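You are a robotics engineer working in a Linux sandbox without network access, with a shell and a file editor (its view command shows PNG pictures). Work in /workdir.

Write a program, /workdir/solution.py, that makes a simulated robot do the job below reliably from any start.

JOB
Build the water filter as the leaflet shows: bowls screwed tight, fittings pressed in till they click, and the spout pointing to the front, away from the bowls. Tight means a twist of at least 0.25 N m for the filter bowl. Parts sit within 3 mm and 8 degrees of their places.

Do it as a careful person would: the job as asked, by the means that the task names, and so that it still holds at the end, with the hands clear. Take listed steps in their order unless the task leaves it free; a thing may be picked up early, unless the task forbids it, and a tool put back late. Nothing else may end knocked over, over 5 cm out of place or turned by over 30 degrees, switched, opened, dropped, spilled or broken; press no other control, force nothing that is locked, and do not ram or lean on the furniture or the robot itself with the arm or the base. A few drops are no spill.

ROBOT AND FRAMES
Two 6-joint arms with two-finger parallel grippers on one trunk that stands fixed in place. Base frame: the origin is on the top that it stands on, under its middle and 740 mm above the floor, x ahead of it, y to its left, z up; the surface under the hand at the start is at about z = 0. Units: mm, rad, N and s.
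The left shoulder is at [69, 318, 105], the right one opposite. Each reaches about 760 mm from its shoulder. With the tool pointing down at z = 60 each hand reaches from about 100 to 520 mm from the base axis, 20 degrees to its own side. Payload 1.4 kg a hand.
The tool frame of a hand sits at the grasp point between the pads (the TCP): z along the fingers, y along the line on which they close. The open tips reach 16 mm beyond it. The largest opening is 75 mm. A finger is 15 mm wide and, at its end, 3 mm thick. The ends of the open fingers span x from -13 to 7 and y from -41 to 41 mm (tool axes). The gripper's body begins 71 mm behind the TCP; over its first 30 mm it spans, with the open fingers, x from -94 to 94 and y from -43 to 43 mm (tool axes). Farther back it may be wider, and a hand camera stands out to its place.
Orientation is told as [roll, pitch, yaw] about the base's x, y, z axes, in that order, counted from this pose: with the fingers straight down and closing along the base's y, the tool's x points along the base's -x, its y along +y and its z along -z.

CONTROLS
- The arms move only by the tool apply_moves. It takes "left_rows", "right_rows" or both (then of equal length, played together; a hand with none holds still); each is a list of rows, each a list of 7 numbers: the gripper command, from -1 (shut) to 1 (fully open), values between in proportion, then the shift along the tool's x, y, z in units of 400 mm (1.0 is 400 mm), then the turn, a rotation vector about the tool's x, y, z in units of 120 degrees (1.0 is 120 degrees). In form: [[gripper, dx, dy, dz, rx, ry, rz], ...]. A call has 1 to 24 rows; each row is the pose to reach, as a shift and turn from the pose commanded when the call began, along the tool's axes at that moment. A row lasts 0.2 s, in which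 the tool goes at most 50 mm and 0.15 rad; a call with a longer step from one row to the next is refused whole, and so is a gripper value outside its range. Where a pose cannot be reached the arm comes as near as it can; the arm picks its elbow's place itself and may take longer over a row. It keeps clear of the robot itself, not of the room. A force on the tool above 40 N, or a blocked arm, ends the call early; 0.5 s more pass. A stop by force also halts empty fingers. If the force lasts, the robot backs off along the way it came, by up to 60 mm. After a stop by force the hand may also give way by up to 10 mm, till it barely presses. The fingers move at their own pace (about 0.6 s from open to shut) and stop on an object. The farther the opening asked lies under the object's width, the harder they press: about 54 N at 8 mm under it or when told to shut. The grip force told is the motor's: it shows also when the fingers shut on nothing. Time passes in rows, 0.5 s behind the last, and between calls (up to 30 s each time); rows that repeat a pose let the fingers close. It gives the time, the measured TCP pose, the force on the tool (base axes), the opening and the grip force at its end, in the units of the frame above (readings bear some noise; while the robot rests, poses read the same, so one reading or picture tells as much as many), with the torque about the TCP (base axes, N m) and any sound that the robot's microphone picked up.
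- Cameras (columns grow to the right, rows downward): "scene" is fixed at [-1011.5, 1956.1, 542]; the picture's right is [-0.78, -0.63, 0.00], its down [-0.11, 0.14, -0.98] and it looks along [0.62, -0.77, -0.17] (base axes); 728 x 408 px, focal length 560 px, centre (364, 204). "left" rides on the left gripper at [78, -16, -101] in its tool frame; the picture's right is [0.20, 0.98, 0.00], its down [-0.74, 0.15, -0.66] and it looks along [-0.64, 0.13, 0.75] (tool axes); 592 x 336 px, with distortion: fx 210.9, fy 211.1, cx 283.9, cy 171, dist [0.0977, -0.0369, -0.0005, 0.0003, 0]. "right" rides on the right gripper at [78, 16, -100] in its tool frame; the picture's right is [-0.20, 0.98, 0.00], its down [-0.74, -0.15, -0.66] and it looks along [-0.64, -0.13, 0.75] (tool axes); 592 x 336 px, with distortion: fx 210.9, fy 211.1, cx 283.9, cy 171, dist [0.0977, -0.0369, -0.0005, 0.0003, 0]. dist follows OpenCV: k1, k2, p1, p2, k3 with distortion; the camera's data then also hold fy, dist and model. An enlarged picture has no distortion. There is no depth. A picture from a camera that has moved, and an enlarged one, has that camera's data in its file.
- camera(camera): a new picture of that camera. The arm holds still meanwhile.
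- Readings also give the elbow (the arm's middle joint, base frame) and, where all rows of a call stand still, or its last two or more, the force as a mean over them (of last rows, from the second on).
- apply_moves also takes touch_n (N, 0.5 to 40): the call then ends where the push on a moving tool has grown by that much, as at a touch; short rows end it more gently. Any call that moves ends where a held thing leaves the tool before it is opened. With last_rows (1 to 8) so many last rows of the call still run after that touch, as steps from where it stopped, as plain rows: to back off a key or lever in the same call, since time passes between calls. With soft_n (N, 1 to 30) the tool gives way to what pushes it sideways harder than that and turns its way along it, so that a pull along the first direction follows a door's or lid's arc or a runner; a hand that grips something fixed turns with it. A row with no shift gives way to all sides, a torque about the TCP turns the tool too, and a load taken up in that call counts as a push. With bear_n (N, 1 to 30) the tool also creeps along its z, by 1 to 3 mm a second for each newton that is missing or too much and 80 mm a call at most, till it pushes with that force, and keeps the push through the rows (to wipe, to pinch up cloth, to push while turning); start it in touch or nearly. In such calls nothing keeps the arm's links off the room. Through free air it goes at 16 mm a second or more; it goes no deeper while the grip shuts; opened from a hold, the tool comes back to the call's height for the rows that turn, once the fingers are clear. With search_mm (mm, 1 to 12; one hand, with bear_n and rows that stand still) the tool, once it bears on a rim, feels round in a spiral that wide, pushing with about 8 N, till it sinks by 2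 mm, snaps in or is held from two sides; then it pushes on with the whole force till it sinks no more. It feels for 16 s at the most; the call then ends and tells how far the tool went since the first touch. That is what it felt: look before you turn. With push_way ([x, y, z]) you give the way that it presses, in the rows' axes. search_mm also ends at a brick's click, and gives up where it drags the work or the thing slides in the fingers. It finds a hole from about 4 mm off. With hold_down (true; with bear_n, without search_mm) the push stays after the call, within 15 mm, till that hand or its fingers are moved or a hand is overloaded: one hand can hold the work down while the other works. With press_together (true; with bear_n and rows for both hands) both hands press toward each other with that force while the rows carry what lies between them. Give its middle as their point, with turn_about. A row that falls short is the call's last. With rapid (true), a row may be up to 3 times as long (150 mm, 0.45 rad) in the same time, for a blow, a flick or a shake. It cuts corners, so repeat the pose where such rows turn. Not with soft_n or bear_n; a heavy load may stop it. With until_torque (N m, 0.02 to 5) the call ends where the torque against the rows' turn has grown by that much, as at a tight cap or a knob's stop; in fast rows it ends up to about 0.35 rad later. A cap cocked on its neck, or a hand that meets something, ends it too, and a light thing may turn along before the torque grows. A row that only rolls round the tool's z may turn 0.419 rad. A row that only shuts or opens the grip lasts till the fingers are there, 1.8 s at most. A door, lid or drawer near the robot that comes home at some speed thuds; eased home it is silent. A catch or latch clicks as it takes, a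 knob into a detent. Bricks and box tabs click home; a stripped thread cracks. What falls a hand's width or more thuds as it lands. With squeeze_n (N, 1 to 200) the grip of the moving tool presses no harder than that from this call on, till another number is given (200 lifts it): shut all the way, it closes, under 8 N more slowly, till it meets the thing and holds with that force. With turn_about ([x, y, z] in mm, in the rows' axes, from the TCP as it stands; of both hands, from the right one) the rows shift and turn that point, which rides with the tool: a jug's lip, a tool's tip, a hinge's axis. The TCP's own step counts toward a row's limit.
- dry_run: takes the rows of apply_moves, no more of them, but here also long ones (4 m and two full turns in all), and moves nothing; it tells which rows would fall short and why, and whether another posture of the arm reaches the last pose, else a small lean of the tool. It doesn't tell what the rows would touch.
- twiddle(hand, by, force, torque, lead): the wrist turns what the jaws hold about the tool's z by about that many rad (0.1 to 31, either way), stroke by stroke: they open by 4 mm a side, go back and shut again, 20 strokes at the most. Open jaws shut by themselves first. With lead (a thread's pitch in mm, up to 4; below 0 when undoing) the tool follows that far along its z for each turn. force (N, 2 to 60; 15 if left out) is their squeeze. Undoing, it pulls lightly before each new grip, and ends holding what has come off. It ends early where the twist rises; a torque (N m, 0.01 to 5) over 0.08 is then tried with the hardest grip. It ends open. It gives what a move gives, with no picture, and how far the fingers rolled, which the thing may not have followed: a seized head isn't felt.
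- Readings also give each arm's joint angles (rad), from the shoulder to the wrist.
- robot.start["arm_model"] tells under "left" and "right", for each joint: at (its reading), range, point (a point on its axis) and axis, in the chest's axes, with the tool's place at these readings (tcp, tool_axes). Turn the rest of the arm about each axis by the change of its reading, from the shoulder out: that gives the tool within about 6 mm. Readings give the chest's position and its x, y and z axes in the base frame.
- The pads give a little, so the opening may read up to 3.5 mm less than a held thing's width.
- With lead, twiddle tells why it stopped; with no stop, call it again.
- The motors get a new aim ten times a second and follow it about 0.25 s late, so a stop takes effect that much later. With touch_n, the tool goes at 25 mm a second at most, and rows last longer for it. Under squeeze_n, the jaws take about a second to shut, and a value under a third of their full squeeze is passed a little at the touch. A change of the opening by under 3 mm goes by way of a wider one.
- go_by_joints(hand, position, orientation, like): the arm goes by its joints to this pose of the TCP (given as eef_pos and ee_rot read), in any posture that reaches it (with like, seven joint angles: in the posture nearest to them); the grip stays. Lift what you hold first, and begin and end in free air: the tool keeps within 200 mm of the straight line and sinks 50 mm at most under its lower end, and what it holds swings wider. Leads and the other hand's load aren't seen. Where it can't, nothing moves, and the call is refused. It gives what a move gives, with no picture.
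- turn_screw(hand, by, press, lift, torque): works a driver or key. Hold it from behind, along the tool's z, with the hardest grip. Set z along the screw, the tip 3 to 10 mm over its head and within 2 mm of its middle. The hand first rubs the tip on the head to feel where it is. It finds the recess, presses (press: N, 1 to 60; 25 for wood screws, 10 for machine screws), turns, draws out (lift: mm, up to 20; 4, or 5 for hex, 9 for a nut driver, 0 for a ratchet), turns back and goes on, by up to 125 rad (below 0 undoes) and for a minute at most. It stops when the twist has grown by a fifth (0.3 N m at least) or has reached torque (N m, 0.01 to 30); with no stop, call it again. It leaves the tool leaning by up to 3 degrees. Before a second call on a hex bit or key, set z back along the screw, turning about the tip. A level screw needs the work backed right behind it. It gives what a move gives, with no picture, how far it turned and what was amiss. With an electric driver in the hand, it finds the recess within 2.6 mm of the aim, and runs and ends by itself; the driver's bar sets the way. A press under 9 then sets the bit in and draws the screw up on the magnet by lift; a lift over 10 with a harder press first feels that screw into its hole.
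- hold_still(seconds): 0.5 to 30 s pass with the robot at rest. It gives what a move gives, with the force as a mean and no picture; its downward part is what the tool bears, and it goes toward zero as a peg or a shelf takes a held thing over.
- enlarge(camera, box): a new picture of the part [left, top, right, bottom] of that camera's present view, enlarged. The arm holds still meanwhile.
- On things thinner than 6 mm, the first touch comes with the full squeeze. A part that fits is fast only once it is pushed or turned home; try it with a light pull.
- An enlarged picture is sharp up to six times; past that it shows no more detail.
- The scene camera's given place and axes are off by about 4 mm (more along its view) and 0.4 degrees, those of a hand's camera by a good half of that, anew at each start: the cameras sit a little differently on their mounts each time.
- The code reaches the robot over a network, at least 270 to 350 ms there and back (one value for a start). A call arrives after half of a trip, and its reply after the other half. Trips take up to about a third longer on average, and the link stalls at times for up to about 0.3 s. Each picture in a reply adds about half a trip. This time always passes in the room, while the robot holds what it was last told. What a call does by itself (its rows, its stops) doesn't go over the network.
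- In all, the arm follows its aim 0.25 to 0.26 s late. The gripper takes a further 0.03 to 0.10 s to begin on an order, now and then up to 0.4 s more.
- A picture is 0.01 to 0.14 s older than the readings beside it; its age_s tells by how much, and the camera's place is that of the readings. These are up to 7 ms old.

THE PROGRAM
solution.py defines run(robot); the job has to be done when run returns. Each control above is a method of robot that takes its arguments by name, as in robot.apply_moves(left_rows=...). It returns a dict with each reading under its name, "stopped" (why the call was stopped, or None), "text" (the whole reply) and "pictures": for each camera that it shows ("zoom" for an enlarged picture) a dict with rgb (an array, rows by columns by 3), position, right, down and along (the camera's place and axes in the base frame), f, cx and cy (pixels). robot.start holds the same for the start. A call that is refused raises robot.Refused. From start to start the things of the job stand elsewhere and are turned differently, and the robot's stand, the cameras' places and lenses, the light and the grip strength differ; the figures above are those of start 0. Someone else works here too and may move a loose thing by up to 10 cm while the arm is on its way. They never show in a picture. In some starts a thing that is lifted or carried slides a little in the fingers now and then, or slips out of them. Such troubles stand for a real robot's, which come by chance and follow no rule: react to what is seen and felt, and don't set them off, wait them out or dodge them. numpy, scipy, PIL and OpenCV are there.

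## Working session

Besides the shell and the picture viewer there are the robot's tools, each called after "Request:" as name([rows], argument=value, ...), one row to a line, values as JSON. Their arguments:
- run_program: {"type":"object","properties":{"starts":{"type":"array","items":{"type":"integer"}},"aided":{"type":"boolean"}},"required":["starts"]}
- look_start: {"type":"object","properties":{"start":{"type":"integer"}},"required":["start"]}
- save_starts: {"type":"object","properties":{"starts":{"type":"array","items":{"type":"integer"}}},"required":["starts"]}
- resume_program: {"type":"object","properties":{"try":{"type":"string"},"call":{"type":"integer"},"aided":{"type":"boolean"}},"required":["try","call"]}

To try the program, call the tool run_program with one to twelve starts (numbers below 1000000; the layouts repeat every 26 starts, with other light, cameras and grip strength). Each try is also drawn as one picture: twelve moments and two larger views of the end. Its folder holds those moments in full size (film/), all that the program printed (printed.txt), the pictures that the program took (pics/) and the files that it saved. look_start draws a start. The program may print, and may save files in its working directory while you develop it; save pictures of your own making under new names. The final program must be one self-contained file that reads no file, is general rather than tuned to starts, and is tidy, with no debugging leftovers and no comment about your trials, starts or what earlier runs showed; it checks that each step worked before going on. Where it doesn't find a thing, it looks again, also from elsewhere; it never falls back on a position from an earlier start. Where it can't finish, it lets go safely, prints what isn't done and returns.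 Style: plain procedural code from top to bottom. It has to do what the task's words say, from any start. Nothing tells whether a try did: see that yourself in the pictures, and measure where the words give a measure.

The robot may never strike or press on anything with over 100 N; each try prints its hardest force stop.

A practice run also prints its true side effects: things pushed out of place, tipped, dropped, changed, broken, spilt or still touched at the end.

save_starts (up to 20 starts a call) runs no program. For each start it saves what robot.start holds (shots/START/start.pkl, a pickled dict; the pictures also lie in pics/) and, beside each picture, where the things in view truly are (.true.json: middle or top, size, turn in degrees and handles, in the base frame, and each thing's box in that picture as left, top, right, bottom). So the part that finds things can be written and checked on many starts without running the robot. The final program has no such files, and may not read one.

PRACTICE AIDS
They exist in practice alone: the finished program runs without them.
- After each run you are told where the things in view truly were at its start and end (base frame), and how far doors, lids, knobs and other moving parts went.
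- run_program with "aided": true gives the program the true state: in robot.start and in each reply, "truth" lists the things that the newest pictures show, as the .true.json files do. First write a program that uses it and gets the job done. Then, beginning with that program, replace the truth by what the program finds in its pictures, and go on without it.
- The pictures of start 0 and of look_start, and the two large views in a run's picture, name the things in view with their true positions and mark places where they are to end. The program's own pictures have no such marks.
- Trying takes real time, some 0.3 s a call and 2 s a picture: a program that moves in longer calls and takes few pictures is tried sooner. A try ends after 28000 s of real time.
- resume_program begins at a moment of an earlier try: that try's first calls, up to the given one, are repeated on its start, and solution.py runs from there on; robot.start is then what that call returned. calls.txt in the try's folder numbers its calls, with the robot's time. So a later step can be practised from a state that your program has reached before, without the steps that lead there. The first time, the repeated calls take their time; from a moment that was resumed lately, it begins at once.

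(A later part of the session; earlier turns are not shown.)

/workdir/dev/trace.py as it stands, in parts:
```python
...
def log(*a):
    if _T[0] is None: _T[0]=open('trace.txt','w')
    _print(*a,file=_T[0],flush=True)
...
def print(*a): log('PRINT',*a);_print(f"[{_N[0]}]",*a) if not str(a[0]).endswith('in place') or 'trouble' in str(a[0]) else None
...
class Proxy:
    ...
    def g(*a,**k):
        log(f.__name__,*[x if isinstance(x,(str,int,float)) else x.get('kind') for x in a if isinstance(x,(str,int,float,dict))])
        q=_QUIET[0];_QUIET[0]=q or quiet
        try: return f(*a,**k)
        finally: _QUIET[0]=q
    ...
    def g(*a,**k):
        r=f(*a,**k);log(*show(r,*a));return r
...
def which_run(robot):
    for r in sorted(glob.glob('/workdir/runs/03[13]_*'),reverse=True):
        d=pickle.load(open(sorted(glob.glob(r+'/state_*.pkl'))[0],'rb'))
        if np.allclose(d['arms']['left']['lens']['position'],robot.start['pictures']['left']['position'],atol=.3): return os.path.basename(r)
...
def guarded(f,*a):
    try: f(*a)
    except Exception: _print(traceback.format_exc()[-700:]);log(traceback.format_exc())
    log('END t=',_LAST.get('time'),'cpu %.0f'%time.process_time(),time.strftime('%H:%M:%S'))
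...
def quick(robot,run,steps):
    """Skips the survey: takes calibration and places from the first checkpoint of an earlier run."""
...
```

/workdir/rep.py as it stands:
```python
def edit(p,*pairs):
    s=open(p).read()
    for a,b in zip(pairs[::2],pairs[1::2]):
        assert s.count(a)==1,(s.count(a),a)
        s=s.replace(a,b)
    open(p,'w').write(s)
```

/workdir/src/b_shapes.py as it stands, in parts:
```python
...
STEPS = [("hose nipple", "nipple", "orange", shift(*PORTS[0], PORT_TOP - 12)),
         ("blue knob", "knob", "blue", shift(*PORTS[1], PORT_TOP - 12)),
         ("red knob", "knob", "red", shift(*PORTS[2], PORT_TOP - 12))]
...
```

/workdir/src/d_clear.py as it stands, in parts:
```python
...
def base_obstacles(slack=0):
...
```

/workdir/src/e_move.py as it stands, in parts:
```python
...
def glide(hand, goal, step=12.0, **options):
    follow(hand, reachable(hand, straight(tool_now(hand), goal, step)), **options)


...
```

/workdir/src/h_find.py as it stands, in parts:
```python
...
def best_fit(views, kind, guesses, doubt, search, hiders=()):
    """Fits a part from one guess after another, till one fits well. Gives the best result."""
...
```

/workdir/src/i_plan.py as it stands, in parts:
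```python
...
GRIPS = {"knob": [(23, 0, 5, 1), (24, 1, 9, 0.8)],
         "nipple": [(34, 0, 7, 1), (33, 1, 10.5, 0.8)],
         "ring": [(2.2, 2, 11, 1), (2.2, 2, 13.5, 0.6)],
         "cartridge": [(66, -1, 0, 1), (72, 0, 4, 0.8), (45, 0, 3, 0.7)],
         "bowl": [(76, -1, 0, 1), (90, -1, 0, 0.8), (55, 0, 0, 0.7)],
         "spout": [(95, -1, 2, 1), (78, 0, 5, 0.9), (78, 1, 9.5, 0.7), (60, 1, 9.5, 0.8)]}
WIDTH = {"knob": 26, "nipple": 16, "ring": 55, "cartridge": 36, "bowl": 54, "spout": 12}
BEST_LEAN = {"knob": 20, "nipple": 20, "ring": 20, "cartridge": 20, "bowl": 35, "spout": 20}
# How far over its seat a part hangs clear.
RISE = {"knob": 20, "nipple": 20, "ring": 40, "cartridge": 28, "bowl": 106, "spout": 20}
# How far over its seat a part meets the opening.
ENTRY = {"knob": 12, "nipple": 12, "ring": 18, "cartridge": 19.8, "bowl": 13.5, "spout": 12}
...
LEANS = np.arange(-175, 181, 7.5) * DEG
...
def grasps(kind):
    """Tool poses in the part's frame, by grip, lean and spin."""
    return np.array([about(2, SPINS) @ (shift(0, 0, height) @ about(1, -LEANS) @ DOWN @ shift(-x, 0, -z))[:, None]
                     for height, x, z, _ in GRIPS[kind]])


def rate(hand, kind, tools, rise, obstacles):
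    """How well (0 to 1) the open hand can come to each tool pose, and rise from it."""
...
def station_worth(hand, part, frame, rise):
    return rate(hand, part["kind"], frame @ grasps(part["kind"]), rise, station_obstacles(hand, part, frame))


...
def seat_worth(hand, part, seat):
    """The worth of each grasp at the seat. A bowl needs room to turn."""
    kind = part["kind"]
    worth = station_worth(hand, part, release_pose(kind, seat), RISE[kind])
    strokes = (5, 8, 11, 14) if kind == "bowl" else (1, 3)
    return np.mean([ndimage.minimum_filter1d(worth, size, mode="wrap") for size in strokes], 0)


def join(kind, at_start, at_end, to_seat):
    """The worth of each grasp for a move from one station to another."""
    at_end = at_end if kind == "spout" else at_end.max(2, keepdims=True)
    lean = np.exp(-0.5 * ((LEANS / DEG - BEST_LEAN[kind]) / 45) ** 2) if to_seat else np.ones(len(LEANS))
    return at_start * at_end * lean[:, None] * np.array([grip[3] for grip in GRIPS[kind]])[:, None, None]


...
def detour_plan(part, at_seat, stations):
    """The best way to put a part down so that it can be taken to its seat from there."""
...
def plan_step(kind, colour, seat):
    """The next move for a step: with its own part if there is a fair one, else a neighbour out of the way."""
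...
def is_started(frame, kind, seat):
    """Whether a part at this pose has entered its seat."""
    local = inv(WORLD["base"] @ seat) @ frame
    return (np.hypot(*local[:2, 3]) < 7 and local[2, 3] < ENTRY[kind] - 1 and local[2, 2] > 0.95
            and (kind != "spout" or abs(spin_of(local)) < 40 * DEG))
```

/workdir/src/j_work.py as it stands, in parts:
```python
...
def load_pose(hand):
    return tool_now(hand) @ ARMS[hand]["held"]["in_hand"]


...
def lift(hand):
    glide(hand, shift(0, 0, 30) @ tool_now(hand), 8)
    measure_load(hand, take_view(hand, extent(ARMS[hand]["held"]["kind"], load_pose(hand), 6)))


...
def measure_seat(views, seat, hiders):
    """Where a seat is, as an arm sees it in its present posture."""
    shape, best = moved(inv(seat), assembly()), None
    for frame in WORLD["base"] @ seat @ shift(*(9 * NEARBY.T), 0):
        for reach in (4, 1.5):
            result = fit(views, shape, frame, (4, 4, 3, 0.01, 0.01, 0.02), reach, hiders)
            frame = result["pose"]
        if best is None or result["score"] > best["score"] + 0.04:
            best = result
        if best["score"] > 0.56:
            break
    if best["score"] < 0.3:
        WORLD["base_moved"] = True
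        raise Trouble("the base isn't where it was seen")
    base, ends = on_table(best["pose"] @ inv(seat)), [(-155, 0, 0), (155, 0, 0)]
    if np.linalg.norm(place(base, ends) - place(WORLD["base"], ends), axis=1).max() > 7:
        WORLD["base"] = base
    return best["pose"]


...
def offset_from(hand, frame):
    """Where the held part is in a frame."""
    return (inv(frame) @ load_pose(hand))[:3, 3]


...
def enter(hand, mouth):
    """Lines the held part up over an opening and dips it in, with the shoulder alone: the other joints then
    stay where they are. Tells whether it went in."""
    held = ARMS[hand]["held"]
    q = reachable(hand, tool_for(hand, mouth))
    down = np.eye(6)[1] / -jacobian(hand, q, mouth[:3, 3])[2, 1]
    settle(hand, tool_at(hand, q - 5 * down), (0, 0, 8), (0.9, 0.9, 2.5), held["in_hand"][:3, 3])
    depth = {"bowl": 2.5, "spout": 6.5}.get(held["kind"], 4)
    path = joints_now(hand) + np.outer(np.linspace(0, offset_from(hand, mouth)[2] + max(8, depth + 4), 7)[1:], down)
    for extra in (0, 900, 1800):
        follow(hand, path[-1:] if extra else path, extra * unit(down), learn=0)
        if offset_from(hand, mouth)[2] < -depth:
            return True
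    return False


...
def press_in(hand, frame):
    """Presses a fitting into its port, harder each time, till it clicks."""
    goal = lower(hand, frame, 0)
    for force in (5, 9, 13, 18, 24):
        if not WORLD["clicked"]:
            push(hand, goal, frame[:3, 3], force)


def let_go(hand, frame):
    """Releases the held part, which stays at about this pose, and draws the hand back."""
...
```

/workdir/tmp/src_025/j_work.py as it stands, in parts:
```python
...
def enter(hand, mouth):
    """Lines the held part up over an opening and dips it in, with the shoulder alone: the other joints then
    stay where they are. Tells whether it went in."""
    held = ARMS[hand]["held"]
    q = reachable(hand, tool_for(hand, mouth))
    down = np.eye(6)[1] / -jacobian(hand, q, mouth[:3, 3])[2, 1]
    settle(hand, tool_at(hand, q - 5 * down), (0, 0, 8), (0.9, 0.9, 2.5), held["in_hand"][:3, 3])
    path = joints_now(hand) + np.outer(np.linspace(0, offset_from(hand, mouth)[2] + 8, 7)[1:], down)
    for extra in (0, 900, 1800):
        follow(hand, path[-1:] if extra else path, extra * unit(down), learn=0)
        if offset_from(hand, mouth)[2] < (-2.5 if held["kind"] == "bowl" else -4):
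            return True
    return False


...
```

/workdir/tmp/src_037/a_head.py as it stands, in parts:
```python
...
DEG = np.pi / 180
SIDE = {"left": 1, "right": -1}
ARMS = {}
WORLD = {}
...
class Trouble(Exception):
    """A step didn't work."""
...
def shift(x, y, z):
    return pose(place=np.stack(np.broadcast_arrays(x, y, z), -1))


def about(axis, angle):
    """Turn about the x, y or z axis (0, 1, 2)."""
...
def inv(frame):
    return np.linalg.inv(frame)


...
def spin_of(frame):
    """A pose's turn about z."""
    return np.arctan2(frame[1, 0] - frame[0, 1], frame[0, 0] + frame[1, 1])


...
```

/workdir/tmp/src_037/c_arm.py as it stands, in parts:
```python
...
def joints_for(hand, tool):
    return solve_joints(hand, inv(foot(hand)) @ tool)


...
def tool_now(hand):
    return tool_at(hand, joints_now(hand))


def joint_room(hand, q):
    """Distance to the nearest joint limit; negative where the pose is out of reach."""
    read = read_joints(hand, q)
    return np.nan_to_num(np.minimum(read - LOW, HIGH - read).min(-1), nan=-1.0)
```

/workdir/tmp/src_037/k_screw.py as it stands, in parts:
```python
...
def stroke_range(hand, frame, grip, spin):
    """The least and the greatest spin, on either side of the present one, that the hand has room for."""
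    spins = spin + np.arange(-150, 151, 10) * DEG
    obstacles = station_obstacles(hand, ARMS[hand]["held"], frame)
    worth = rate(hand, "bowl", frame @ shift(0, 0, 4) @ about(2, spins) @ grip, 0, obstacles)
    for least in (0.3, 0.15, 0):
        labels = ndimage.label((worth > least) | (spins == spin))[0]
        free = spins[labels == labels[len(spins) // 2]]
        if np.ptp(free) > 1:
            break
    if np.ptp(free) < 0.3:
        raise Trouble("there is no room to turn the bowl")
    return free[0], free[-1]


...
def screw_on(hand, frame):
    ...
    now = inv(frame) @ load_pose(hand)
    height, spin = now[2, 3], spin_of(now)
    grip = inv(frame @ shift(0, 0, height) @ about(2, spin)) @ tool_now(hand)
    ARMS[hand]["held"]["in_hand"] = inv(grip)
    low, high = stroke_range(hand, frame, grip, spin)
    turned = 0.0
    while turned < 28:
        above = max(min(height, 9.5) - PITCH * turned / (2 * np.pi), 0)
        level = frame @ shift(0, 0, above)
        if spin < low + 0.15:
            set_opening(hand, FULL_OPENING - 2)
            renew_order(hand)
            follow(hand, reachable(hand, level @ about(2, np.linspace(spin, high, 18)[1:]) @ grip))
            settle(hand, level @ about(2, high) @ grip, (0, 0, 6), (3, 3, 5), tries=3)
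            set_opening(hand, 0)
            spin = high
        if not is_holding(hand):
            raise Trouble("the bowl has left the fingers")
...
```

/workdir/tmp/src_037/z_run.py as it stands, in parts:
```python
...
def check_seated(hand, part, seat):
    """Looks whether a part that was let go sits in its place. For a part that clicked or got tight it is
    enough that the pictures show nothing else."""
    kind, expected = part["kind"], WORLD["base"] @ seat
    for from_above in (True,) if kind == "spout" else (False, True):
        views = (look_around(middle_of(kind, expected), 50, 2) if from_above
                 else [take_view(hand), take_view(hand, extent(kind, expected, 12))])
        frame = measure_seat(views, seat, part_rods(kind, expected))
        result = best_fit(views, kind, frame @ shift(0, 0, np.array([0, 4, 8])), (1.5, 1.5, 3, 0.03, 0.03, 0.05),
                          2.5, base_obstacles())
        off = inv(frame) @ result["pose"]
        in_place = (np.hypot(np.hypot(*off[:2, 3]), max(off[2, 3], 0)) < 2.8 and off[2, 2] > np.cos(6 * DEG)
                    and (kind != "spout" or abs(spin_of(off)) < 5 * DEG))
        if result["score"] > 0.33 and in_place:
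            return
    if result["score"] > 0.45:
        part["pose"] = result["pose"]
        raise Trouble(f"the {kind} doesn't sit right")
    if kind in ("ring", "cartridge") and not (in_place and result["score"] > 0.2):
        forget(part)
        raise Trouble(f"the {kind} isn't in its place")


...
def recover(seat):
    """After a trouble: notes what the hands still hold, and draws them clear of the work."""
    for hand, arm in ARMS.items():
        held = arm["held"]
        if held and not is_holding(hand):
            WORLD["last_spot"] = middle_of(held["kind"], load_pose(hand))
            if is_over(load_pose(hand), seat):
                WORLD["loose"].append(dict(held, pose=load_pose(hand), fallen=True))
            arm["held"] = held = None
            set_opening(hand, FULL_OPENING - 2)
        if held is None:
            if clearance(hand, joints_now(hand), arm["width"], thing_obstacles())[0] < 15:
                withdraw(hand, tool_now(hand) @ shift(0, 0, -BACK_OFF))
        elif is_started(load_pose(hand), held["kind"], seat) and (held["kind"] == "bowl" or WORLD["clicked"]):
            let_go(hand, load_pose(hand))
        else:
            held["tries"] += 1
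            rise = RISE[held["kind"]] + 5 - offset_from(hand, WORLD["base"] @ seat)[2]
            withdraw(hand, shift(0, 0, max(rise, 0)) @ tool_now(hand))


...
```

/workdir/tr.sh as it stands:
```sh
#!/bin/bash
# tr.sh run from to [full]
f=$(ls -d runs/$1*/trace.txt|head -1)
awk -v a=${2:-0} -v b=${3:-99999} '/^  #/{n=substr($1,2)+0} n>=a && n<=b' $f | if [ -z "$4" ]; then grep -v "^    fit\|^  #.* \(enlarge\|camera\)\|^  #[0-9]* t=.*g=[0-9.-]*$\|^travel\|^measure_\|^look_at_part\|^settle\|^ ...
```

```bash
cd /workdir; python3 - <<'E'
import re,glob
for f in sorted(glob.glob('runs/03[137]_*/trace.txt')):
    blk=[];
    def flush():
        if sum('ENTER False' in l for l in blk)>=2:
            print('==',f.split('/')[1]);print(''.join(l[:110].rstrip().replace(', ',',')+'\n' for l in blk if not l.startswith('AT')),end='')
    for l in open(f):
        if l.startswith('PLAN'): flush();blk=[]
        if l.startswith(('PLAN','ENTER','AT','PRINT')): blk.append(l)
    flush()
E
```

```text
== 031_start18
PLAN knob red knob 0.42 left lean 50 z 26 from [ 155.6 -198.2    0.3] station None
ENTER False [-0.2 -0.2 -2.1]
ENTER False [ 6.   6.1 -1.4]
ENTER False [ 5.4  4.4 -0.7]
ENTER True [-0.5 -0.7 -7.6]
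PRINT red knob: in place
== 031_start51
PLAN knob red knob 0.36 left lean 43 z 27 from [383.4  37.7   0.5] station None
ENTER False [-2.   2.7 -1.6]
ENTER False [-2.9  3.  -2.9]
ENTER False [-2.1  4.  -2.2]
ENTER False [-0.7  2.8 -2. ]
ENTER False [-2.1  2.4 -1.8]
ENTER True [ 0.8 -0.5 -8.2]
PRINT red knob: in place
== 033_start57
PLAN ring red ring 0.42 right lean 43 z 12 from [186.9 253.6  18.2] station None
ENTER False [-0.2 -0.3 -0.8]
ENTER False [-0.1 -1.1 -2.2]
ENTER False [-0.2  0.5 -3. ]
ENTER False [-0.8 -0.1 -0.7]
ENTER False [-0.5 -0.5 -1.7]
ENTER False [ 0.   0.1 -1.1]
ENTER True [ 1.  -0.3 -7.1]
PRINT seal ring 3: in place
== 033_start63
PLAN ring red ring 0.17 right lean 58 z 10 from [153.  299.7  21.2] station None
PRINT trouble: the right arm ended short of its goal: right hand out of reach,approached as far as the arm ca
PRINT trouble: the right arm ended short of its goal: right hand out of reach,approached as far as the arm ca
ENTER False [ 0.3  1.6 -2. ]
ENTER False [ 1.   2.2 -0.5]
ENTER False [ 0.5 -0.9 -0.3]
ENTER False [ 0.8  1.6 -2.6]
ENTER False [ 0.4  1.9 -2.2]
ENTER False [ 1.2  2.4 -2.3]
ENTER True [ 0.7 -0.7 -4.1]
PRINT seal ring 3: in place
== 033_start63
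PLAN bowl blue bowl 0.57 right lean 35 z 75 from [ 297.5 -172.2   -1.5] station None
ENTER True [-0.5 -0.1 -7.5]
ENTER False [-0.6  0.1 -1.9]
ENTER False [ 0.4 -0.2 -2.1]
ENTER True [-1.5 -1.6 -3.6]
PRINT bowl 3: in place
== 033_start72
PLAN spout chrome spout 0.61 right lean 35 z 96 from [ 188.7 -107.     6.3] station None
ENTER False [ 0.2  0.2 -3.9]
ENTER False [ 0.6 -0.7 -3.7]
ENTER False [ 1.3  0.2 -4.3]
ENTER True [ 0.2  0.3 -9.1]
PRINT spout: in place
PRINT the water filter is built
== 037_start80
PLAN bowl blue bowl 0.40 right lean 50 z 89 from [ 419.3 -104.9   -1. ] station None
ENTER False [ 1.  -1.7 -1.6]
ENTER False [ 0.9 -1.2 -0.2]
ENTER True [ 0.1 -0.8 -4.9]
PRINT trouble: the base isn't where it was seen
PRINT trouble: the filter base wasn't found
PRINT trouble: the filter base wasn't found
```

```bash
cd /workdir; cat > tmp/fix1.py <<'E'
import sys;sys.path.insert(0,'/workdir')
from rep import edit
edit('src/i_plan.py',
'''BEST_LEAN = {"knob": 20, "nipple": 20, "ring": 20, "cartridge": 20, "bowl": 35, "spout": 20}
''','''BEST_LEAN = {"knob": 20, "nipple": 20, "ring": 20, "cartridge": 20, "bowl": 35, "spout": 20}
# For each grip on a bowl, the lean beyond which its mouth leaves the picture and the wrist swings too wide.
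MOST_BOWL_LEAN = np.array([51, 44, 59]) * DEG
''',
'''    lean = np.exp(-0.5 * ((LEANS / DEG - BEST_LEAN[kind]) / 45) ** 2) if to_seat else np.ones(len(LEANS))
    return at_start * at_end * lean[:, None] * np.array([grip[3] for grip in GRIPS[kind]])[:, None, None]
''','''    liking = np.outer([grip[3] for grip in GRIPS[kind]], np.ones(len(LEANS)))
    if to_seat:
        liking *= np.exp(-0.5 * ((LEANS / DEG - BEST_LEAN[kind]) / 45) ** 2)
    if to_seat and kind == "bowl":
        liking *= np.where(LEANS < MOST_BOWL_LEAN[:, None], 1, 0.15)
    return at_start * at_end * liking[..., None]
''',
'''    """Whether a part at this pose has entered its seat."""
    local = inv(WORLD["base"] @ seat) @ frame
    return (np.hypot(*local[:2, 3]) < 7 and local[2, 3] < ENTRY[kind] - 1 and local[2, 2] > 0.95
            and (kind != "spout" or abs(spin_of(local)) < 40 * DEG))
''','''    """Whether a part at this pose has entered its seat. A spout can't be turned once it has clicked, so it
    counts only if it points the right way."""
    local = inv(WORLD["base"] @ seat) @ frame
    return (np.hypot(*local[:2, 3]) < 12 and local[2, 3] < ENTRY[kind] - 1 and local[2, 2] > 0.95
            and (kind != "spout" or abs(spin_of(local)) < 4 * DEG))
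''')
edit('src/j_work.py',
'''    glide(hand, shift(0, 0, 30) @ tool_now(hand), 8)
''','''    glide(hand, shift(0, 0, 30) @ tool_now(hand), 8)
    WORLD["clicked"] = False
''',
'''    """Where a seat is, as an arm sees it in its present posture."""
''','''    """Where a seat is, as an arm sees it in its present posture. A few edges count only if they fit well."""
''',
'''            frame = result["pose"]
        if best is None or result["score"] > best["score"] + 0.04:
''','''            frame = result["pose"]
        if result["count"] < 130 and result["score"] < 0.56:
            result["score"] = 0.0
        if best is None or result["score"] > best["score"] + 0.04:
''',
'offset_from(hand, mouth)[2] + max(8, depth + 4), 7)','offset_from(hand, mouth)[2] + 8, 7)',
'for extra in (0, 900, 1800):','for extra in (0, 900, 1800) + (2500,) * (depth > 4):')
edit('src/k_screw.py',
'''    worth = rate(hand, "bowl", frame @ shift(0, 0, 4) @ about(2, spins) @ grip, 0, obstacles)
''','''    worth = rate(hand, "bowl", frame @ shift(0, 0, 4) @ about(2, spins) @ grip, 0, obstacles)
    worth *= joint_room(hand, joints_for(hand, frame @ about(2, spins - 0.15) @ grip)) > 0
''',
'''        level = frame @ shift(0, 0, above)
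''','''        level = ARMS[hand]["held"]["on_thread"] = frame @ shift(0, 0, above)
''')
edit('src/z_run.py',
'''    kind, expected = part["kind"], WORLD["base"] @ seat
    for from_above''','''    kind, expected = part["kind"], WORLD["base"] @ seat
    guesses = shift(0, 0, np.array([0, 4, 8]))
    if kind == "spout":
        guesses = np.concatenate([guesses, about(2, np.array([10, -10, 20, -20, 30, -30]) * DEG)])
    for from_above''',
'''        result = best_fit(views, kind, frame @ shift(0, 0, np.array([0, 4, 8])), (1.5, 1.5, 3, 0.03, 0.03, 0.05),
                          2.5, base_obstacles())
''','''        result = best_fit(views, kind, frame @ guesses, (1.5, 1.5, 3, 0.03, 0.03, 0.05), 2.5, base_obstacles())
''',
'''    if result["score"] > 0.45:
        part["pose"] = result["pose"]
''','''    if result["score"] > (0.36 if kind == "spout" else 0.45):
        part["pose"] = result["pose"]
''',
'''        elif is_started(load_pose(hand), held["kind"], seat) and (held["kind"] == "bowl" or WORLD["clicked"]):
''','''        elif "on_thread" in held:
            let_go(hand, held["on_thread"])
        elif is_started(load_pose(hand), held["kind"], seat) and (held["kind"] == "bowl" or WORLD["clicked"]):
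''')
E
python3 tmp/fix1.py; ./build.sh dev/trace.py
cat > t33.py <<'E'
from D import *
def load(run,n):
    d=pickle.load(open(f'/workdir/runs/{run}/state_{n}.pkl','rb'));ARMS.update(d['arms']);WORLD.update(d['world'],leeway=0,variety=0)
from t23 import plan_all
import t23
for run in sys.argv[1:]:
    cp=None;old=[]
    for l in open(f'/workdir/runs/{run}/trace.txt'):
        if l.startswith('CHECKPOINT') and 'bowl' in l and cp is None: cp=int(l.split()[1])
        if l.startswith('PLAN bowl'): p=l.split();old.append(f'{p[4]}{p[5][0]}{p[7]}/{p[9]}')
    if cp is None: continue
    load(run,cp);o=[]
    for name,kind,colour,seat in STEPS[9:12]:
        for n in range(4):
            p=plan_step(kind,colour,seat);g=p['grasp'];txt='%s%.2f%s%d/%d'%(p['part']['kind'][:1],p['worth'],p['hand'][0],round(np.arccos(-g[2,2])/DEG),g[2,3])
            if p['station'] is None:
                w=station_worth(p['hand'],p['part'],WORLD['base']@seat,0)
                G=grasps('bowl');i,j,k=np.unravel_index(np.abs(G-g).sum((-1,-2)).argmin(),G.shape[:3])
                o.append(txt+'R%d'%(10*(w[i,j]>0.3).sum()-10));WORLD['loose']=[q for q in WORLD['loose'] if q is not p['part']];break
            o.append(txt+'->');p['part']['pose']=p['station']
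        WORLD['fitted'].append(dict(kind=kind,seat=seat))
    print(run,'L%d'%(int(run.split('start')[1])%26),' '.join(old),' NEW ',*o,flush=True)
E
sed -i '/^from t23/d;/^import t23/d' t33.py; cat par.sh; ls runs | grep "^03[137]_" | xargs -n 8 -P 2 python3 t33.py | sort -k2.2n
```

```text
#!/bin/bash
# par.sh script args... : one process per arg, 4 at a time
s=$1; shift; printf '%s\n' "$@" | OMP_NUM_THREADS=1 OPENBLAS_NUM_THREADS=1 xargs -P ${P:-4} -n 1 python3 $s
031_start10 L10 0.50l43/75 0.32l43/89 0.30l43/89  NEW  b0.50l43/75R120 b0.32l43/89R120 b0.30l43/89R120
031_start15 L15 0.57l35/75 0.39r58/89 0.53r50/75  NEW  b0.57l35/75R140 b0.35r50/75R120 b0.53r50/75R110
031_start18 L18 0.56l43/75 0.42r50/89 0.53r43/75  NEW  b0.56l43/75R130 b0.36r43/75R120 b0.53r43/75R110
031_start21 L21 0.57l43/75 0.39r58/89 0.53r43/75  NEW  b0.57l43/75R140 b0.36r43/75R110 b0.53r43/75R110
031_start24 L24 0.55l35/75 0.36l35/89 0.37l35/89  NEW  b0.55l35/75R140 b0.36l35/89R130 b0.37l35/89R120
031_start29 L3 0.54l50/75 0.42r50/89 0.56r50/75  NEW  b0.54l50/75R130 b0.36r43/75R120 b0.56r50/75R120
031_start30 L4 0.58r43/75 0.53l35/75 0.54l43/75 0.54l58/75  NEW  b0.58r43/75R140 b0.53l35/75R130 b0.54l43/75R110
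031_start38 L12 0.55l43/75 0.30l43/89 0.45r58/75 0.62r58/75  NEW  b0.55l43/75R120 b0.30l43/89R120 b0.30r50/75R120
031_start51 L25 0.52l43/75 0.33l35/89 0.33l35/89  NEW  b0.52l43/75R120 b0.32l43/89R120 b0.34l35/89R120
031_start8 L8 0.55l43/75 0.41r50/89 0.56r50/75  NEW  b0.55l43/75R130 b0.36r43/75R120 b0.56r50/75R120
033_start57 L5 0.62l43/75 0.39r58/89 0.42r58/89 0.53r50/75  NEW  b0.62l43/75R140 b0.37l35/89R120 b0.53r50/75R120
033_start58 L6 0.55l43/75 0.35l35/89 0.30l43/89  NEW  b0.55l43/75R140 b0.35l35/89R120 b0.30l43/89R120
033_start59 L7 0.68l43/75 0.37l35/89 0.52r50/75  NEW  b0.68l43/75R150 b0.37l35/89R130 b0.52r50/75R120
033_start63 L11 0.58l50/75 0.34r50/89 0.53r43/75 0.57r35/75  NEW  b0.58l50/75R130 b0.31r43/89R120 b0.54r43/75R120
033_start65 L13 0.56l50/75 0.30l43/89 0.53r50/75  NEW  b0.56l50/75R130 b0.29l43/89R120 b0.53r50/75R110
033_start66 L14 0.55l43/75 0.37l35/89 0.34l35/89  NEW  b0.55l43/75R140 b0.37l35/89R130 b0.34l35/89R120
033_start68 L16 0.57l43/75 0.34l35/89 0.56r50/75  NEW  b0.57l43/75R140 b0.34l35/89R120 b0.56r50/75R120
033_start69 L17 0.62l50/75 0.66l50/75 0.29r58/89 0.15r43/75  NEW  b0.62l50/75R130 b0.23r50/75R100 b0.37r50/75R90
033_start72 L20 0.57l43/75 0.45r43/75 0.58r43/75  NEW  b0.57l43/75R130 b0.45r43/75R130 b0.58r43/75R130
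033_start75 L23 0.65l43/75 0.39l35/89 0.45r50/75  NEW  b0.65l43/75R140 b0.39l35/89R140 b0.45r50/75R110
037_start100 L22 0.48l43/75 0.42l35/75 0.36l43/89  NEW  b0.48l43/75R110 b0.42l35/75R110 b0.36l43/89R120
037_start103 L25 0.52l43/75 0.32l35/89 0.34l35/89  NEW  b0.52l43/75R120 b0.32l35/89R120 b0.34l35/89R120
037_start79 L1 0.55l43/75 0.23r58/89 0.36r50/75  NEW  b0.55l43/75R130 b0.20l43/89R120 b0.37r50/75R100
037_start80 L2 0.40r50/89 0.64r58/89 0.85r43/75 0.51l43/75 0.45l50/75  NEW  b0.38r43/75R120 b0.50l43/75R110 b0.43l50/75R100
037_start81 L3 0.54l50/75 0.43r50/89 0.56r50/75  NEW  b0.54l50/75R130 b0.36r43/75R120 b0.56r50/75R120
037_start82 L4 0.58r43/75 0.53l43/75 0.54l43/75  NEW  b0.58r43/75R140 b0.53l43/75R120 b0.54l43/75R110
037_start87 L9 0.58l50/75 0.38r58/89 0.58r43/75 0.62r43/75  NEW  b0.58l50/75R130 b0.36r43/75R110 b0.58r43/75R120
037_start89 L11 0.58l50/75 0.35r50/89 0.53r43/75  NEW  b0.58l50/75R130 b0.35r43/75R120 b0.54r43/75R120
037_start90 L12 0.55l43/75 0.30l43/89 0.52r73/75  NEW  b0.55l43/75R120 b0.30l43/89R120 b0.32r50/75R120
037_start92 L14 0.55l43/75 0.36l35/89 0.40r73/75 0.95l35/89 1.85l28/90  NEW  b0.55l43/75R140 b0.36l35/89R130 b0.33l35/89R120
037_start94 L16 0.55l43/75 0.34l35/89 0.56r50/75  NEW  b0.55l43/75R140 b0.34l35/89R120 b0.56r50/75R120
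```

```bash
cd /workdir; python3 - <<'E'
from rep import edit
edit('src/j_work.py','''    for extra in (0, 900, 1800) + (2500,) * (depth > 4):
''','''    for extra in (0, 900, 1800, 2500) if held["kind"] == "spout" else (0, 900, 1800):
''')
E
sed -i "s#runs/03\[13\]_\*#runs/03[137]_*#" dev/trace.py
cat > dev/m7.py <<'E'
# forces the rare paths
MODE={}
_let_go2=let_go
def let_go(hand,frame):
    if ARMS[hand]['held']['kind']=='spout' and MODE.pop('click',None):
        log('PARKED clicked',WORLD['clicked'],offset_from(hand,frame));press_in(hand,frame);log('FORCED',WORLD['clicked'])
    return _let_go2(hand,frame)
_plan2=plan_step
def plan_step(kind,colour,seat):
    if kind=='spout' and MODE.get('click'):
        part=[p for p in WORLD['loose'] if p['kind']=='spout'][0]
        p=detour_plan(part,{h:seat_worth(h,part,seat) for h in SIDE},[WORLD['base']@seat@about(2,MODE['click']*DEG)])
        log('FORCED PLAN',p['worth'],p['hand']);return p
    return _plan2(kind,colour,seat)
_turn2=turn_bowl
def turn_bowl(hand,*a,**k):
    r=_turn2(hand,*a,**k)
    if k and MODE.get('stop'):
        MODE['stop']-=1
        if not MODE['stop']: raise Trouble('forced stop')
    return r
_bring2=bring_over
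def bring_over(hand,target,rise):
    if MODE.get('moved') and len(WORLD['fitted'])==MODE['moved'][0]:
        d=MODE.pop('moved')[1];old=WORLD['base'];WORLD['base']=old@d;target=WORLD['base']@inv(old)@target
    _bring2(hand,target,rise)
_check2=check_seated
def check_seated(hand,part,seat):
    if part['kind']=='spout':
        keep=dict(part)
        try: _check2(hand,keep,seat@about(2,-18*DEG));log('WRONG SEAT ACCEPTED')
        except Trouble as e: log('WRONG SEAT REFUSED',e)
    _check2(hand,part,seat)
def job(robot):
    run=which_run(robot);log('LIKE',run);k=int(run.split('start')[1])
    ks,mode=PICK[k];MODE.update(mode)
    quick(robot,run,ks)
PICK={103:([12],dict(click=30)),94:([12],dict(click=-15)),92:([11],dict(stop=3)),80:([6,9],{}),
      82:([1,6,7,2],dict(moved=(3,shift(55,-45,0)@about(2,12*DEG))))}
def run(robot): guarded(job,Proxy(robot))
E
./build.sh dev/trace.py dev/m7.py
```

```text
(no output)
```

Request:
run_program(starts=[103,94,92,80,82])

```text
start 103: the program ran to its end; ended at 154 s after 69 calls; force stops 0; side effects: none; picture: runs/038_start103/film.png
truly, at the start (base frame, mm): filter base middle [357.0, 317.0, 36.0], turned -90.0 degrees; seal ring middle [230.0, 536.0, 23.0], turned 92.0 degrees; sediment cartridge middle [408.0, 532.0, 43.0], turned 140.0 degrees; seal ring middle [233.0, 450.0, 23.0], turned 92.0 degrees; carbon cartridge middle [341.0, 550.0, 43.0], turned -113.0 degrees; seal ring middle [236.0, 364.0, 23.0], turned 92.0 degrees; ceramic cartridge middle [483.0, 539.0, 43.0], turned 30.0 degrees; filter bowl middle [321.0, 95.0, 54.0], turned 90.0 degrees; filter bowl middle [416.0, 108.0, 54.0], turned 85.0 degrees; filter bowl middle [540.0, 75.0, 54.0], turned 73.0 degrees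; hose nipple middle [123.0, 416.0, 23.0], turned -56.0 degrees; blue knob middle [145.0, 303.0, 17.0], turned 171.0 degrees; red knob middle [380.0, 37.0, 17.0], turned -77.0 degrees; spout middle [253.0, 92.0, 73.0], turned -1.0 degrees; drip tray middle [411.0, -310.0, 11.0], turned -90.0 degrees; long rail middle [267.0, -310.0, 7.0], turned -90.0 degrees
truly, at the end (base frame, mm): filter base middle [357.0, 317.0, 36.0], turned -90.0 degrees; seal ring middle [230.0, 536.0, 23.0], turned 92.0 degrees; sediment cartridge middle [408.0, 532.0, 43.0], turned 140.0 degrees; seal ring middle [233.0, 450.0, 23.0], turned 92.0 degrees; carbon cartridge middle [341.0, 550.0, 43.0], turned -113.0 degrees; seal ring middle [236.0, 364.0, 23.0], turned 92.0 degrees; ceramic cartridge middle [483.0, 539.0, 43.0], turned 30.0 degrees; filter bowl middle [321.0, 95.0, 54.0], turned 90.0 degrees; filter bowl middle [416.0, 108.0, 54.0], turned 85.0 degrees; filter bowl middle [540.0, 75.0, 54.0], turned 73.0 degrees; blue knob middle [145.0, 303.0, 17.0], turned 171.0 degrees; red knob middle [380.0, 37.0, 17.0], turned -77.0 degrees; spout middle [294.0, 185.0, 102.0], turned -90.0 degrees; ring board middle [233.0, 450.0, 12.0], turned -88.0 degrees; long rail middle [267.0, -310.0, 7.0], turned -90.0 degrees

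start 94: the program ran to its end; ended at 145 s after 67 calls; force stops 0; side effects: none; picture: runs/038_start94/film.png
truly, at the start (base frame, mm): filter base middle [430.0, 102.0, 36.0], turned -98.0 degrees; seal ring middle [188.0, 315.0, 23.0], turned 97.0 degrees; sediment cartridge middle [317.0, 385.0, 43.0], turned -148.0 degrees; seal ring middle [199.0, 230.0, 23.0], turned 97.0 degrees; carbon cartridge middle [516.0, 372.0, 43.0], turned 97.0 degrees; seal ring middle [210.0, 145.0, 23.0], turned 97.0 degrees; ceramic cartridge middle [309.0, 284.0, 43.0], turned 42.0 degrees; filter bowl middle [328.0, -125.0, 54.0], turned 87.0 degrees; filter bowl middle [408.0, -105.0, 54.0], turned 90.0 degrees; filter bowl middle [495.0, -105.0, 54.0], turned 90.0 degrees; hose nipple middle [448.0, -159.0, 23.0], turned -98.0 degrees; blue knob middle [160.0, 68.0, 17.0], turned 34.0 degrees; red knob middle [307.0, 110.0, 17.0], turned 14.0 degrees; spout middle [208.0, -136.0, 73.0], turned -13.0 degrees; corner post middle [410.0, -210.0, 50.0], turned 90.0 degrees; short rail middle [396.0, -313.0, 7.0], turned 0.0 degrees
truly, at the end (base frame, mm): filter base middle [430.0, 102.0, 36.0], turned -98.0 degrees; seal ring middle [188.0, 315.0, 23.0], turned 97.0 degrees; sediment cartridge middle [317.0, 385.0, 43.0], turned -148.0 degrees; seal ring middle [199.0, 230.0, 23.0], turned 97.0 degrees; carbon cartridge middle [516.0, 372.0, 43.0], turned 97.0 degrees; seal ring middle [210.0, 145.0, 23.0], turned 97.0 degrees; ceramic cartridge middle [309.0, 284.0, 43.0], turned 42.0 degrees; filter bowl middle [328.0, -125.0, 54.0], turned 87.0 degrees; filter bowl middle [408.0, -105.0, 54.0], turned 90.0 degrees; filter bowl middle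 [495.0, -105.0, 54.0], turned 90.0 degrees; hose nipple middle [448.0, -159.0, 23.0], turned -98.0 degrees; blue knob middle [160.0, 68.0, 17.0], turned 34.0 degrees; red knob middle [307.0, 110.0, 17.0], turned 14.0 degrees; spout middle [350.0, -21.0, 102.0], turned -98.0 degrees; plate hoop middle [316.0, -758.0, 47.0], turned 0.0 degrees; plate hoop middle [352.0, -758.0, 47.0], turned 0.0 degrees

start 92: the program ran to its end; ended at 471 s after 190 calls; force stops 0; side effects: none; picture: runs/038_start92/film.png
truly, at the start (base frame, mm): filter base middle [452.0, 207.0, 36.0], turned -94.0 degrees; seal ring middle [240.0, 448.0, 23.0], turned 92.0 degrees; sediment cartridge middle [349.0, 489.0, 43.0], turned -133.0 degrees; seal ring middle [243.0, 362.0, 23.0], turned 92.0 degrees; carbon cartridge middle [423.0, 408.0, 43.0], turned -132.0 degrees; seal ring middle [245.0, 276.0, 23.0], turned 92.0 degrees; ceramic cartridge middle [552.0, 486.0, 43.0], turned 56.0 degrees; filter bowl middle [334.0, -36.0, 54.0], turned 91.0 degrees; filter bowl middle [408.0, -28.0, 54.0], turned 97.0 degrees; filter bowl middle [490.0, -22.0, 54.0], turned 79.0 degrees; blue knob middle [159.0, 96.0, 17.0], turned 40.0 degrees; red knob middle [158.0, 433.0, 17.0], turned 118.0 degrees; spout middle [240.0, 33.0, 73.0], turned -3.0 degrees; short rail middle [396.0, -213.0, 7.0], turned 0.0 degrees; drip tray middle [411.0, -410.0, 11.0], turned -90.0 degrees; short rail middle [396.0, -166.0, 7.0], turned 0.0 degrees
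truly, at the end (base frame, mm): filter base middle [452.0, 207.0, 36.0], turned -94.0 degrees; seal ring middle [240.0, 448.0, 23.0], turned 92.0 degrees; sediment cartridge middle [349.0, 489.0, 43.0], turned -133.0 degrees; seal ring middle [243.0, 362.0, 23.0], turned 92.0 degrees; carbon cartridge middle [423.0, 408.0, 43.0], turned -132.0 degrees; seal ring middle [245.0, 276.0, 23.0], turned 92.0 degrees; ceramic cartridge middle [552.0, 486.0, 43.0], turned 56.0 degrees; filter bowl middle [467.0, 118.0, 93.0], turned 6.0 degrees; filter bowl middle [408.0, -28.0, 54.0], turned 97.0 degrees; filter bowl middle [490.0, -22.0, 54.0], turned 79.0 degrees; blue knob middle [159.0, 96.0, 17.0], turned 40.0 degrees; red knob middle [158.0, 433.0, 17.0], turned 118.0 degrees; spout middle [240.0, 33.0, 73.0], turned -3.0 degrees; plate hoop middle [352.0, -658.0, 47.0], turned 0.0 degrees; plate hoop middle [388.0, -658.0, 47.0], turned 0.0 degrees; plate hoop middle [424.0, -658.0, 47.0], turned 0.0 degrees
[19] trouble: the base isn't where it was seen
[35] trouble: the base isn't where it was seen
[70] trouble: the base isn't where it was seen
[112] trouble: forced stop

start 80: the program ran to its end; ended at 332 s after 135 calls; force stops 0; side effects: none; picture: runs/038_start80/film.png
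truly, at the start (base frame, mm): filter base middle [443.0, 110.0, 36.0], turned 98.0 degrees; seal ring middle [209.0, 309.0, 23.0], turned 87.0 degrees; sediment cartridge middle [366.0, 309.0, 43.0], turned 78.0 degrees; seal ring middle [205.0, 223.0, 23.0], turned 87.0 degrees; carbon cartridge middle [497.0, 323.0, 43.0], turned -154.0 degrees; seal ring middle [200.0, 137.0, 23.0], turned 87.0 degrees; ceramic cartridge middle [299.0, 335.0, 43.0], turned -64.0 degrees; filter bowl middle [332.0, -155.0, 54.0], turned 101.0 degrees; filter bowl middle [418.0, -105.0, 54.0], turned 80.0 degrees; filter bowl middle [501.0, -165.0, 54.0], turned 102.0 degrees; hose nipple middle [311.0, 13.0, 23.0], turned -78.0 degrees; blue knob middle [162.0, 60.0, 17.0], turned -62.0 degrees; red knob middle [136.0, -145.0, 17.0], turned -171.0 degrees; spout middle [254.0, -143.0, 73.0], turned 6.0 degrees; corner post middle [410.0, -260.0, 50.0], turned 90.0 degrees; glass peg middle [454.0, -260.0, 60.0], turned 90.0 degrees
truly, at the end (base frame, mm): filter base middle [443.0, 109.0, 36.0], turned 98.0 degrees; seal ring middle [209.0, 309.0, 23.0], turned 87.0 degrees; sediment cartridge middle [434.0, 19.0, 95.0], turned 66.0 degrees; seal ring middle [205.0, 223.0, 23.0], turned 87.0 degrees; carbon cartridge middle [497.0, 323.0, 43.0], turned -154.0 degrees; seal ring middle [200.0, 137.0, 23.0], turned 87.0 degrees; ceramic cartridge middle [299.0, 335.0, 43.0], turned -64.0 degrees; filter bowl middle [332.0, -155.0, 54.0], turned 101.0 degrees; filter bowl middle [433.0, 19.0, 93.0], turned 108.0 degrees; filter bowl middle [501.0, -165.0, 54.0], turned 102.0 degrees; hose nipple middle [311.0, 13.0, 23.0], turned -78.0 degrees; blue knob middle [162.0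, 60.0, 17.0], turned -62.0 degrees; red knob middle [136.0, -145.0, 17.0], turned -171.0 degrees; spout middle [254.0, -143.0, 73.0], turned 6.0 degrees; orange t-shirt middle [305.0, 695.0, 22.0], its own corners (two of the hem, then the upper outer ends) [[338.0, 715.0, 6.0], [357.0, 704.0, 2.0], [285.0, 748.0, 3.0], [376.0, 647.0, 1.0]], the middle of its top edge [262.0, 678.0, 5.0], 25% lying open; long rail middle [267.0, -560.0, 7.0], turned -90.0 degrees

start 82: the program ran to its end; ended at 408 s after 195 calls; force stops 0; side effects: none; picture: runs/038_start82/film.png
truly, at the start (base frame, mm): filter base middle [382.0, 57.0, 36.0], turned 91.0 degrees; seal ring middle [213.0, 298.0, 23.0], turned 91.0 degrees; sediment cartridge middle [484.0, 317.0, 43.0], turned -90.0 degrees; carbon cartridge middle [328.0, 329.0, 43.0], turned -29.0 degrees; seal ring middle [217.0, 126.0, 23.0], turned 91.0 degrees; ceramic cartridge middle [425.0, 306.0, 43.0], turned -108.0 degrees; filter bowl middle [257.0, -192.0, 54.0], turned 87.0 degrees; filter bowl middle [360.0, -169.0, 54.0], turned 83.0 degrees; filter bowl middle [442.0, -162.0, 54.0], turned 87.0 degrees; blue knob middle [131.0, 109.0, 17.0], turned -31.0 degrees; red knob middle [267.0, -19.0, 17.0], turned 117.0 degrees; spout middle [180.0, -130.0, 73.0], turned 12.0 degrees; glass peg middle [404.0, -259.0, 60.0], turned 93.0 degrees; corner post middle [360.0, -260.0, 50.0], turned 90.0 degrees; glass peg middle [448.0, -260.0, 60.0], turned 90.0 degrees; corner post middle [316.0, -260.0, 50.0], turned 90.0 degrees
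truly, at the end (base frame, mm): filter base middle [382.0, 57.0, 36.0], turned 91.0 degrees; seal ring middle [213.0, 298.0, 23.0], turned 91.0 degrees; sediment cartridge middle [360.0, -31.0, 95.0], turned -160.0 degrees; carbon cartridge middle [360.0, 57.0, 95.0], turned -130.0 degrees; seal ring middle [217.0, 126.0, 23.0], turned 91.0 degrees; ceramic cartridge middle [425.0, 306.0, 43.0], turned -108.0 degrees; filter bowl middle [257.0, -192.0, 54.0], turned 87.0 degrees; filter bowl middle [360.0, -169.0, 54.0], turned 83.0 degrees; filter bowl middle [442.0, -162.0, 54.0], turned 87.0 degrees; blue knob middle [422.0, 13.0, 53.0], turned -21.0 degrees; red knob middle [421.0, 101.0, 53.0], turned -28.0 degrees; spout middle [180.0, -130.0, 73.0], turned 12.0 degrees; long rail middle [217.0, -560.0, 7.0], turned -90.0 degrees; orange t-shirt middle [255.0, 695.0, 22.0], its own corners (two of the hem, then the upper outer ends) [[288.0, 715.0, 6.0], [307.0, 704.0, 2.0], [235.0, 748.0, 3.0], [326.0, 647.0, 1.0]], the middle of its top edge [212.0, 678.0, 5.0], 25% lying open; long rail middle [169.0, -560.0, 7.0], turned -90.0 degrees; drip tray middle [361.0, -560.0, 11.0], turned -90.0 degrees
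[81] trouble: the knob isn't where it was seen
[106] trouble: the knob can't be placed as it is held
[152] trouble: the base isn't where it was seen
```

```bash
cd /workdir; for s in 103 94; do echo == $s; W=130 ./tr.sh 038_start$s | grep -v "^take\|^bring\|^line_up\|^CHECK\|^look_around" ; done; echo == 92; W=110 ./tr.sh 038_start92 0 135 | grep -v "^take\|^bring\|^CHECK\|^LAG"
```

```text
== 103
LIKE 037_start103
FORCED PLAN 0.3088728251444835 right
BEST spout 0.63 228 [-0.3,0.6,-1.8,0.3,0.3,-3.6]
BEST spout 0.82 223 [-0.5,-0.1,-0.1,-0.3,0.1,1.5]
lift right
lay_down right
AT [1.1,-0.1,17.2,-0.5,-0.1,-0.1] seat off [-1,-0.3,1.1]
ENTER True [  1.3   0.4 -12.7]
PARKED clicked False [-0.3  0.6  1.4]
  #28 r n=4 p=[322.6,176.8,131.1] F=[-4.5,-7,0.9] w=10.5 heard: snap
LAG [0,3,0,3,1,-1]
FORCED True
PLAN spout chrome spout 0.50 left lean 43 z 96 from [318.8 184.9  35.7] station None
BEST spout 0.55 212 [-1,0.6,-0.3,-0.3,0.1,1.3]
BEST spout 0.51 221 [-0.4,-0.6,-0.7,-0.2,0.2,-1]
lift left
  #44 l n=6 p=[321.3,194.3,154.2] F=[-2.8,1.7,-3.5] w=10.5 heard: pop
AT [-0.3,1.1,20.1,-0.1,0.4,-0.4] seat off [-1.1,-2.5,0]
ENTER True [-1.3  0.9 -7.2]
  #53 l n=4 p=[319.9,193,121.3] F=[2.5,-2.4,5.7] w=10.5 heard: snap
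check_seated left spout
BEST spout 0.47 311 [0.4,-1.8,0.2,-1.3,0.5,15.1]
WRONG SEAT REFUSED the spout doesn't sit right
check_seated left spout
BEST spout 0.51 279 [0.1,0,-0.3,-0.8,0.5,-1.4]
PRINT spout: in place
END 154.1
== 94
LIKE 037_start94
FORCED PLAN 0.30494804952640475 right
BEST spout 0.69 215 [-0.6,3.7,0.7,0.4,-0.1,-2.5]
BEST spout 0.77 223 [-0.6,-1.2,0.3,-0.3,0.2,2]
lift right
lay_down right
AT [-3,-3,23,0.1,-0.1,0.3] seat off [1.1,1.5,-0]
ENTER True [ 0.7  0.2 -6.6]
PARKED clicked False [1.2 2.1 5.5]
  #27 r n=4 p=[370.3,-17.2,131.8] F=[1.4,5.6,6.2] w=10.6 heard: snap
FORCED True
PLAN spout chrome spout 0.68 left lean 35 z 96 from [373.5 -23.4  35.7] station None
BEST spout 0.67 218 [-0.2,1.1,-2.2,-0.1,-0.3,4]
BEST spout 0.75 228 [-0.5,-1,0.6,-0.4,0.1,-3.4]
lift left
  #42 l n=6 p=[369,-32.4,158.9] F=[-2.1,1.5,-3.2] w=10.6 heard: pop
AT [1.2,1.5,22.3,0.2,-0.2,-0.1] seat off [-0.1,-0.8,0.4]
ENTER True [-0.5  0.7 -7.1]
  #51 l n=4 p=[369.2,-33.7,142.4] F=[3.4,-6.4,1.5] w=10.6 heard: snap
check_seated left spout
BEST spout 0.49 400 [-0.8,-0.7,-2.6,-1.6,0.5,17.9]
WRONG SEAT REFUSED the spout doesn't sit right
check_seated left spout
BEST spout 0.51 286 [-0.2,-0.6,-1.1,-0.7,0.1,-0.6]
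PRINT spout: in place
END 144.7
== 92
LIKE 037_start92
PLAN bowl blue bowl 0.58 left lean 43 z 75 from [334.8 -35.3  -1. ] station None
BEST bowl 0.75 357 [-1.3,-0.4,2.6,-0.4,0.2,0]
BEST bowl 0.75 373 [-0.3,-0.6,0.4,0.1,-0,0]
lift left
line_up left 98.49999999999999
PRINT trouble: the base isn't where it was seen
recover
find_base
look_around 150 3
line_up left 98.49999999999999
PRINT trouble: the base isn't where it was seen
recover
find_base
look_around 150 3
put_aside left
lay_down left
PLAN bowl blue bowl 0.69 left lean 43 z 75 from [165. 600.   0.] station None
BEST bowl 0.76 360 [3,0.6,2.2,0.4,0.5,0]
BEST bowl 0.74 371 [-0.3,0.5,0.1,0.1,0.1,0]
lift left
line_up left 98.49999999999999
PRINT trouble: the base isn't where it was seen
recover
find_base
look_around 150 3
line_up left 98.49999999999999
AT [0.3,-3.5,109.7,-0.8,-0.3,-40.2] seat off [0.5,0.2,-0.3]
ENTER True [-0.5  0.7 -9. ]
line_up left 13.5
AT [-0.6,0.5,18.9,0.2,0.5,-40.8] seat off [0.1,0.3,1.8]
ENTER True [ 0.2 -1.6 -5. ]
screw_on left
RANGE [-90.  40.]
TURN 1.57 of 1.57 twist 0.14 [-0.9 -1.4 -1.4] z 49.1
TURN 2.27 of 2.27 twist 0.10 [ 1.4 -1.8 -0.3] z 48.3
TURN 2.27 of 2.27 twist 0.10 [-0.2 -0.2  0.6] z 47.2
PRINT trouble: forced stop
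recover
PLAN bowl blue bowl 1.04 left lean 35 z 75 from [469.4 119.1  47.2] station None
BEST bowl 0.71 310 [0.2,-0.2,-0.4,0.3,0.2,-0.1]
BEST bowl 0.70 344 [0.4,-0.3,-1,-0,-0.1,-0.1]
AT [-0.4,-0.4,6.4,0.6,0.4,0.5] seat off [1,-0.6,0.7]
screw_on left
RANGE [-50.  80.]
TURN 0.87 of 0.87 twist 0.10 [-1.2 -0.3 -0.6] z 45.8
TURN 2.27 of 2.27 twist 0.13 [-3.  -0.2 -3.2] z 45.4
```

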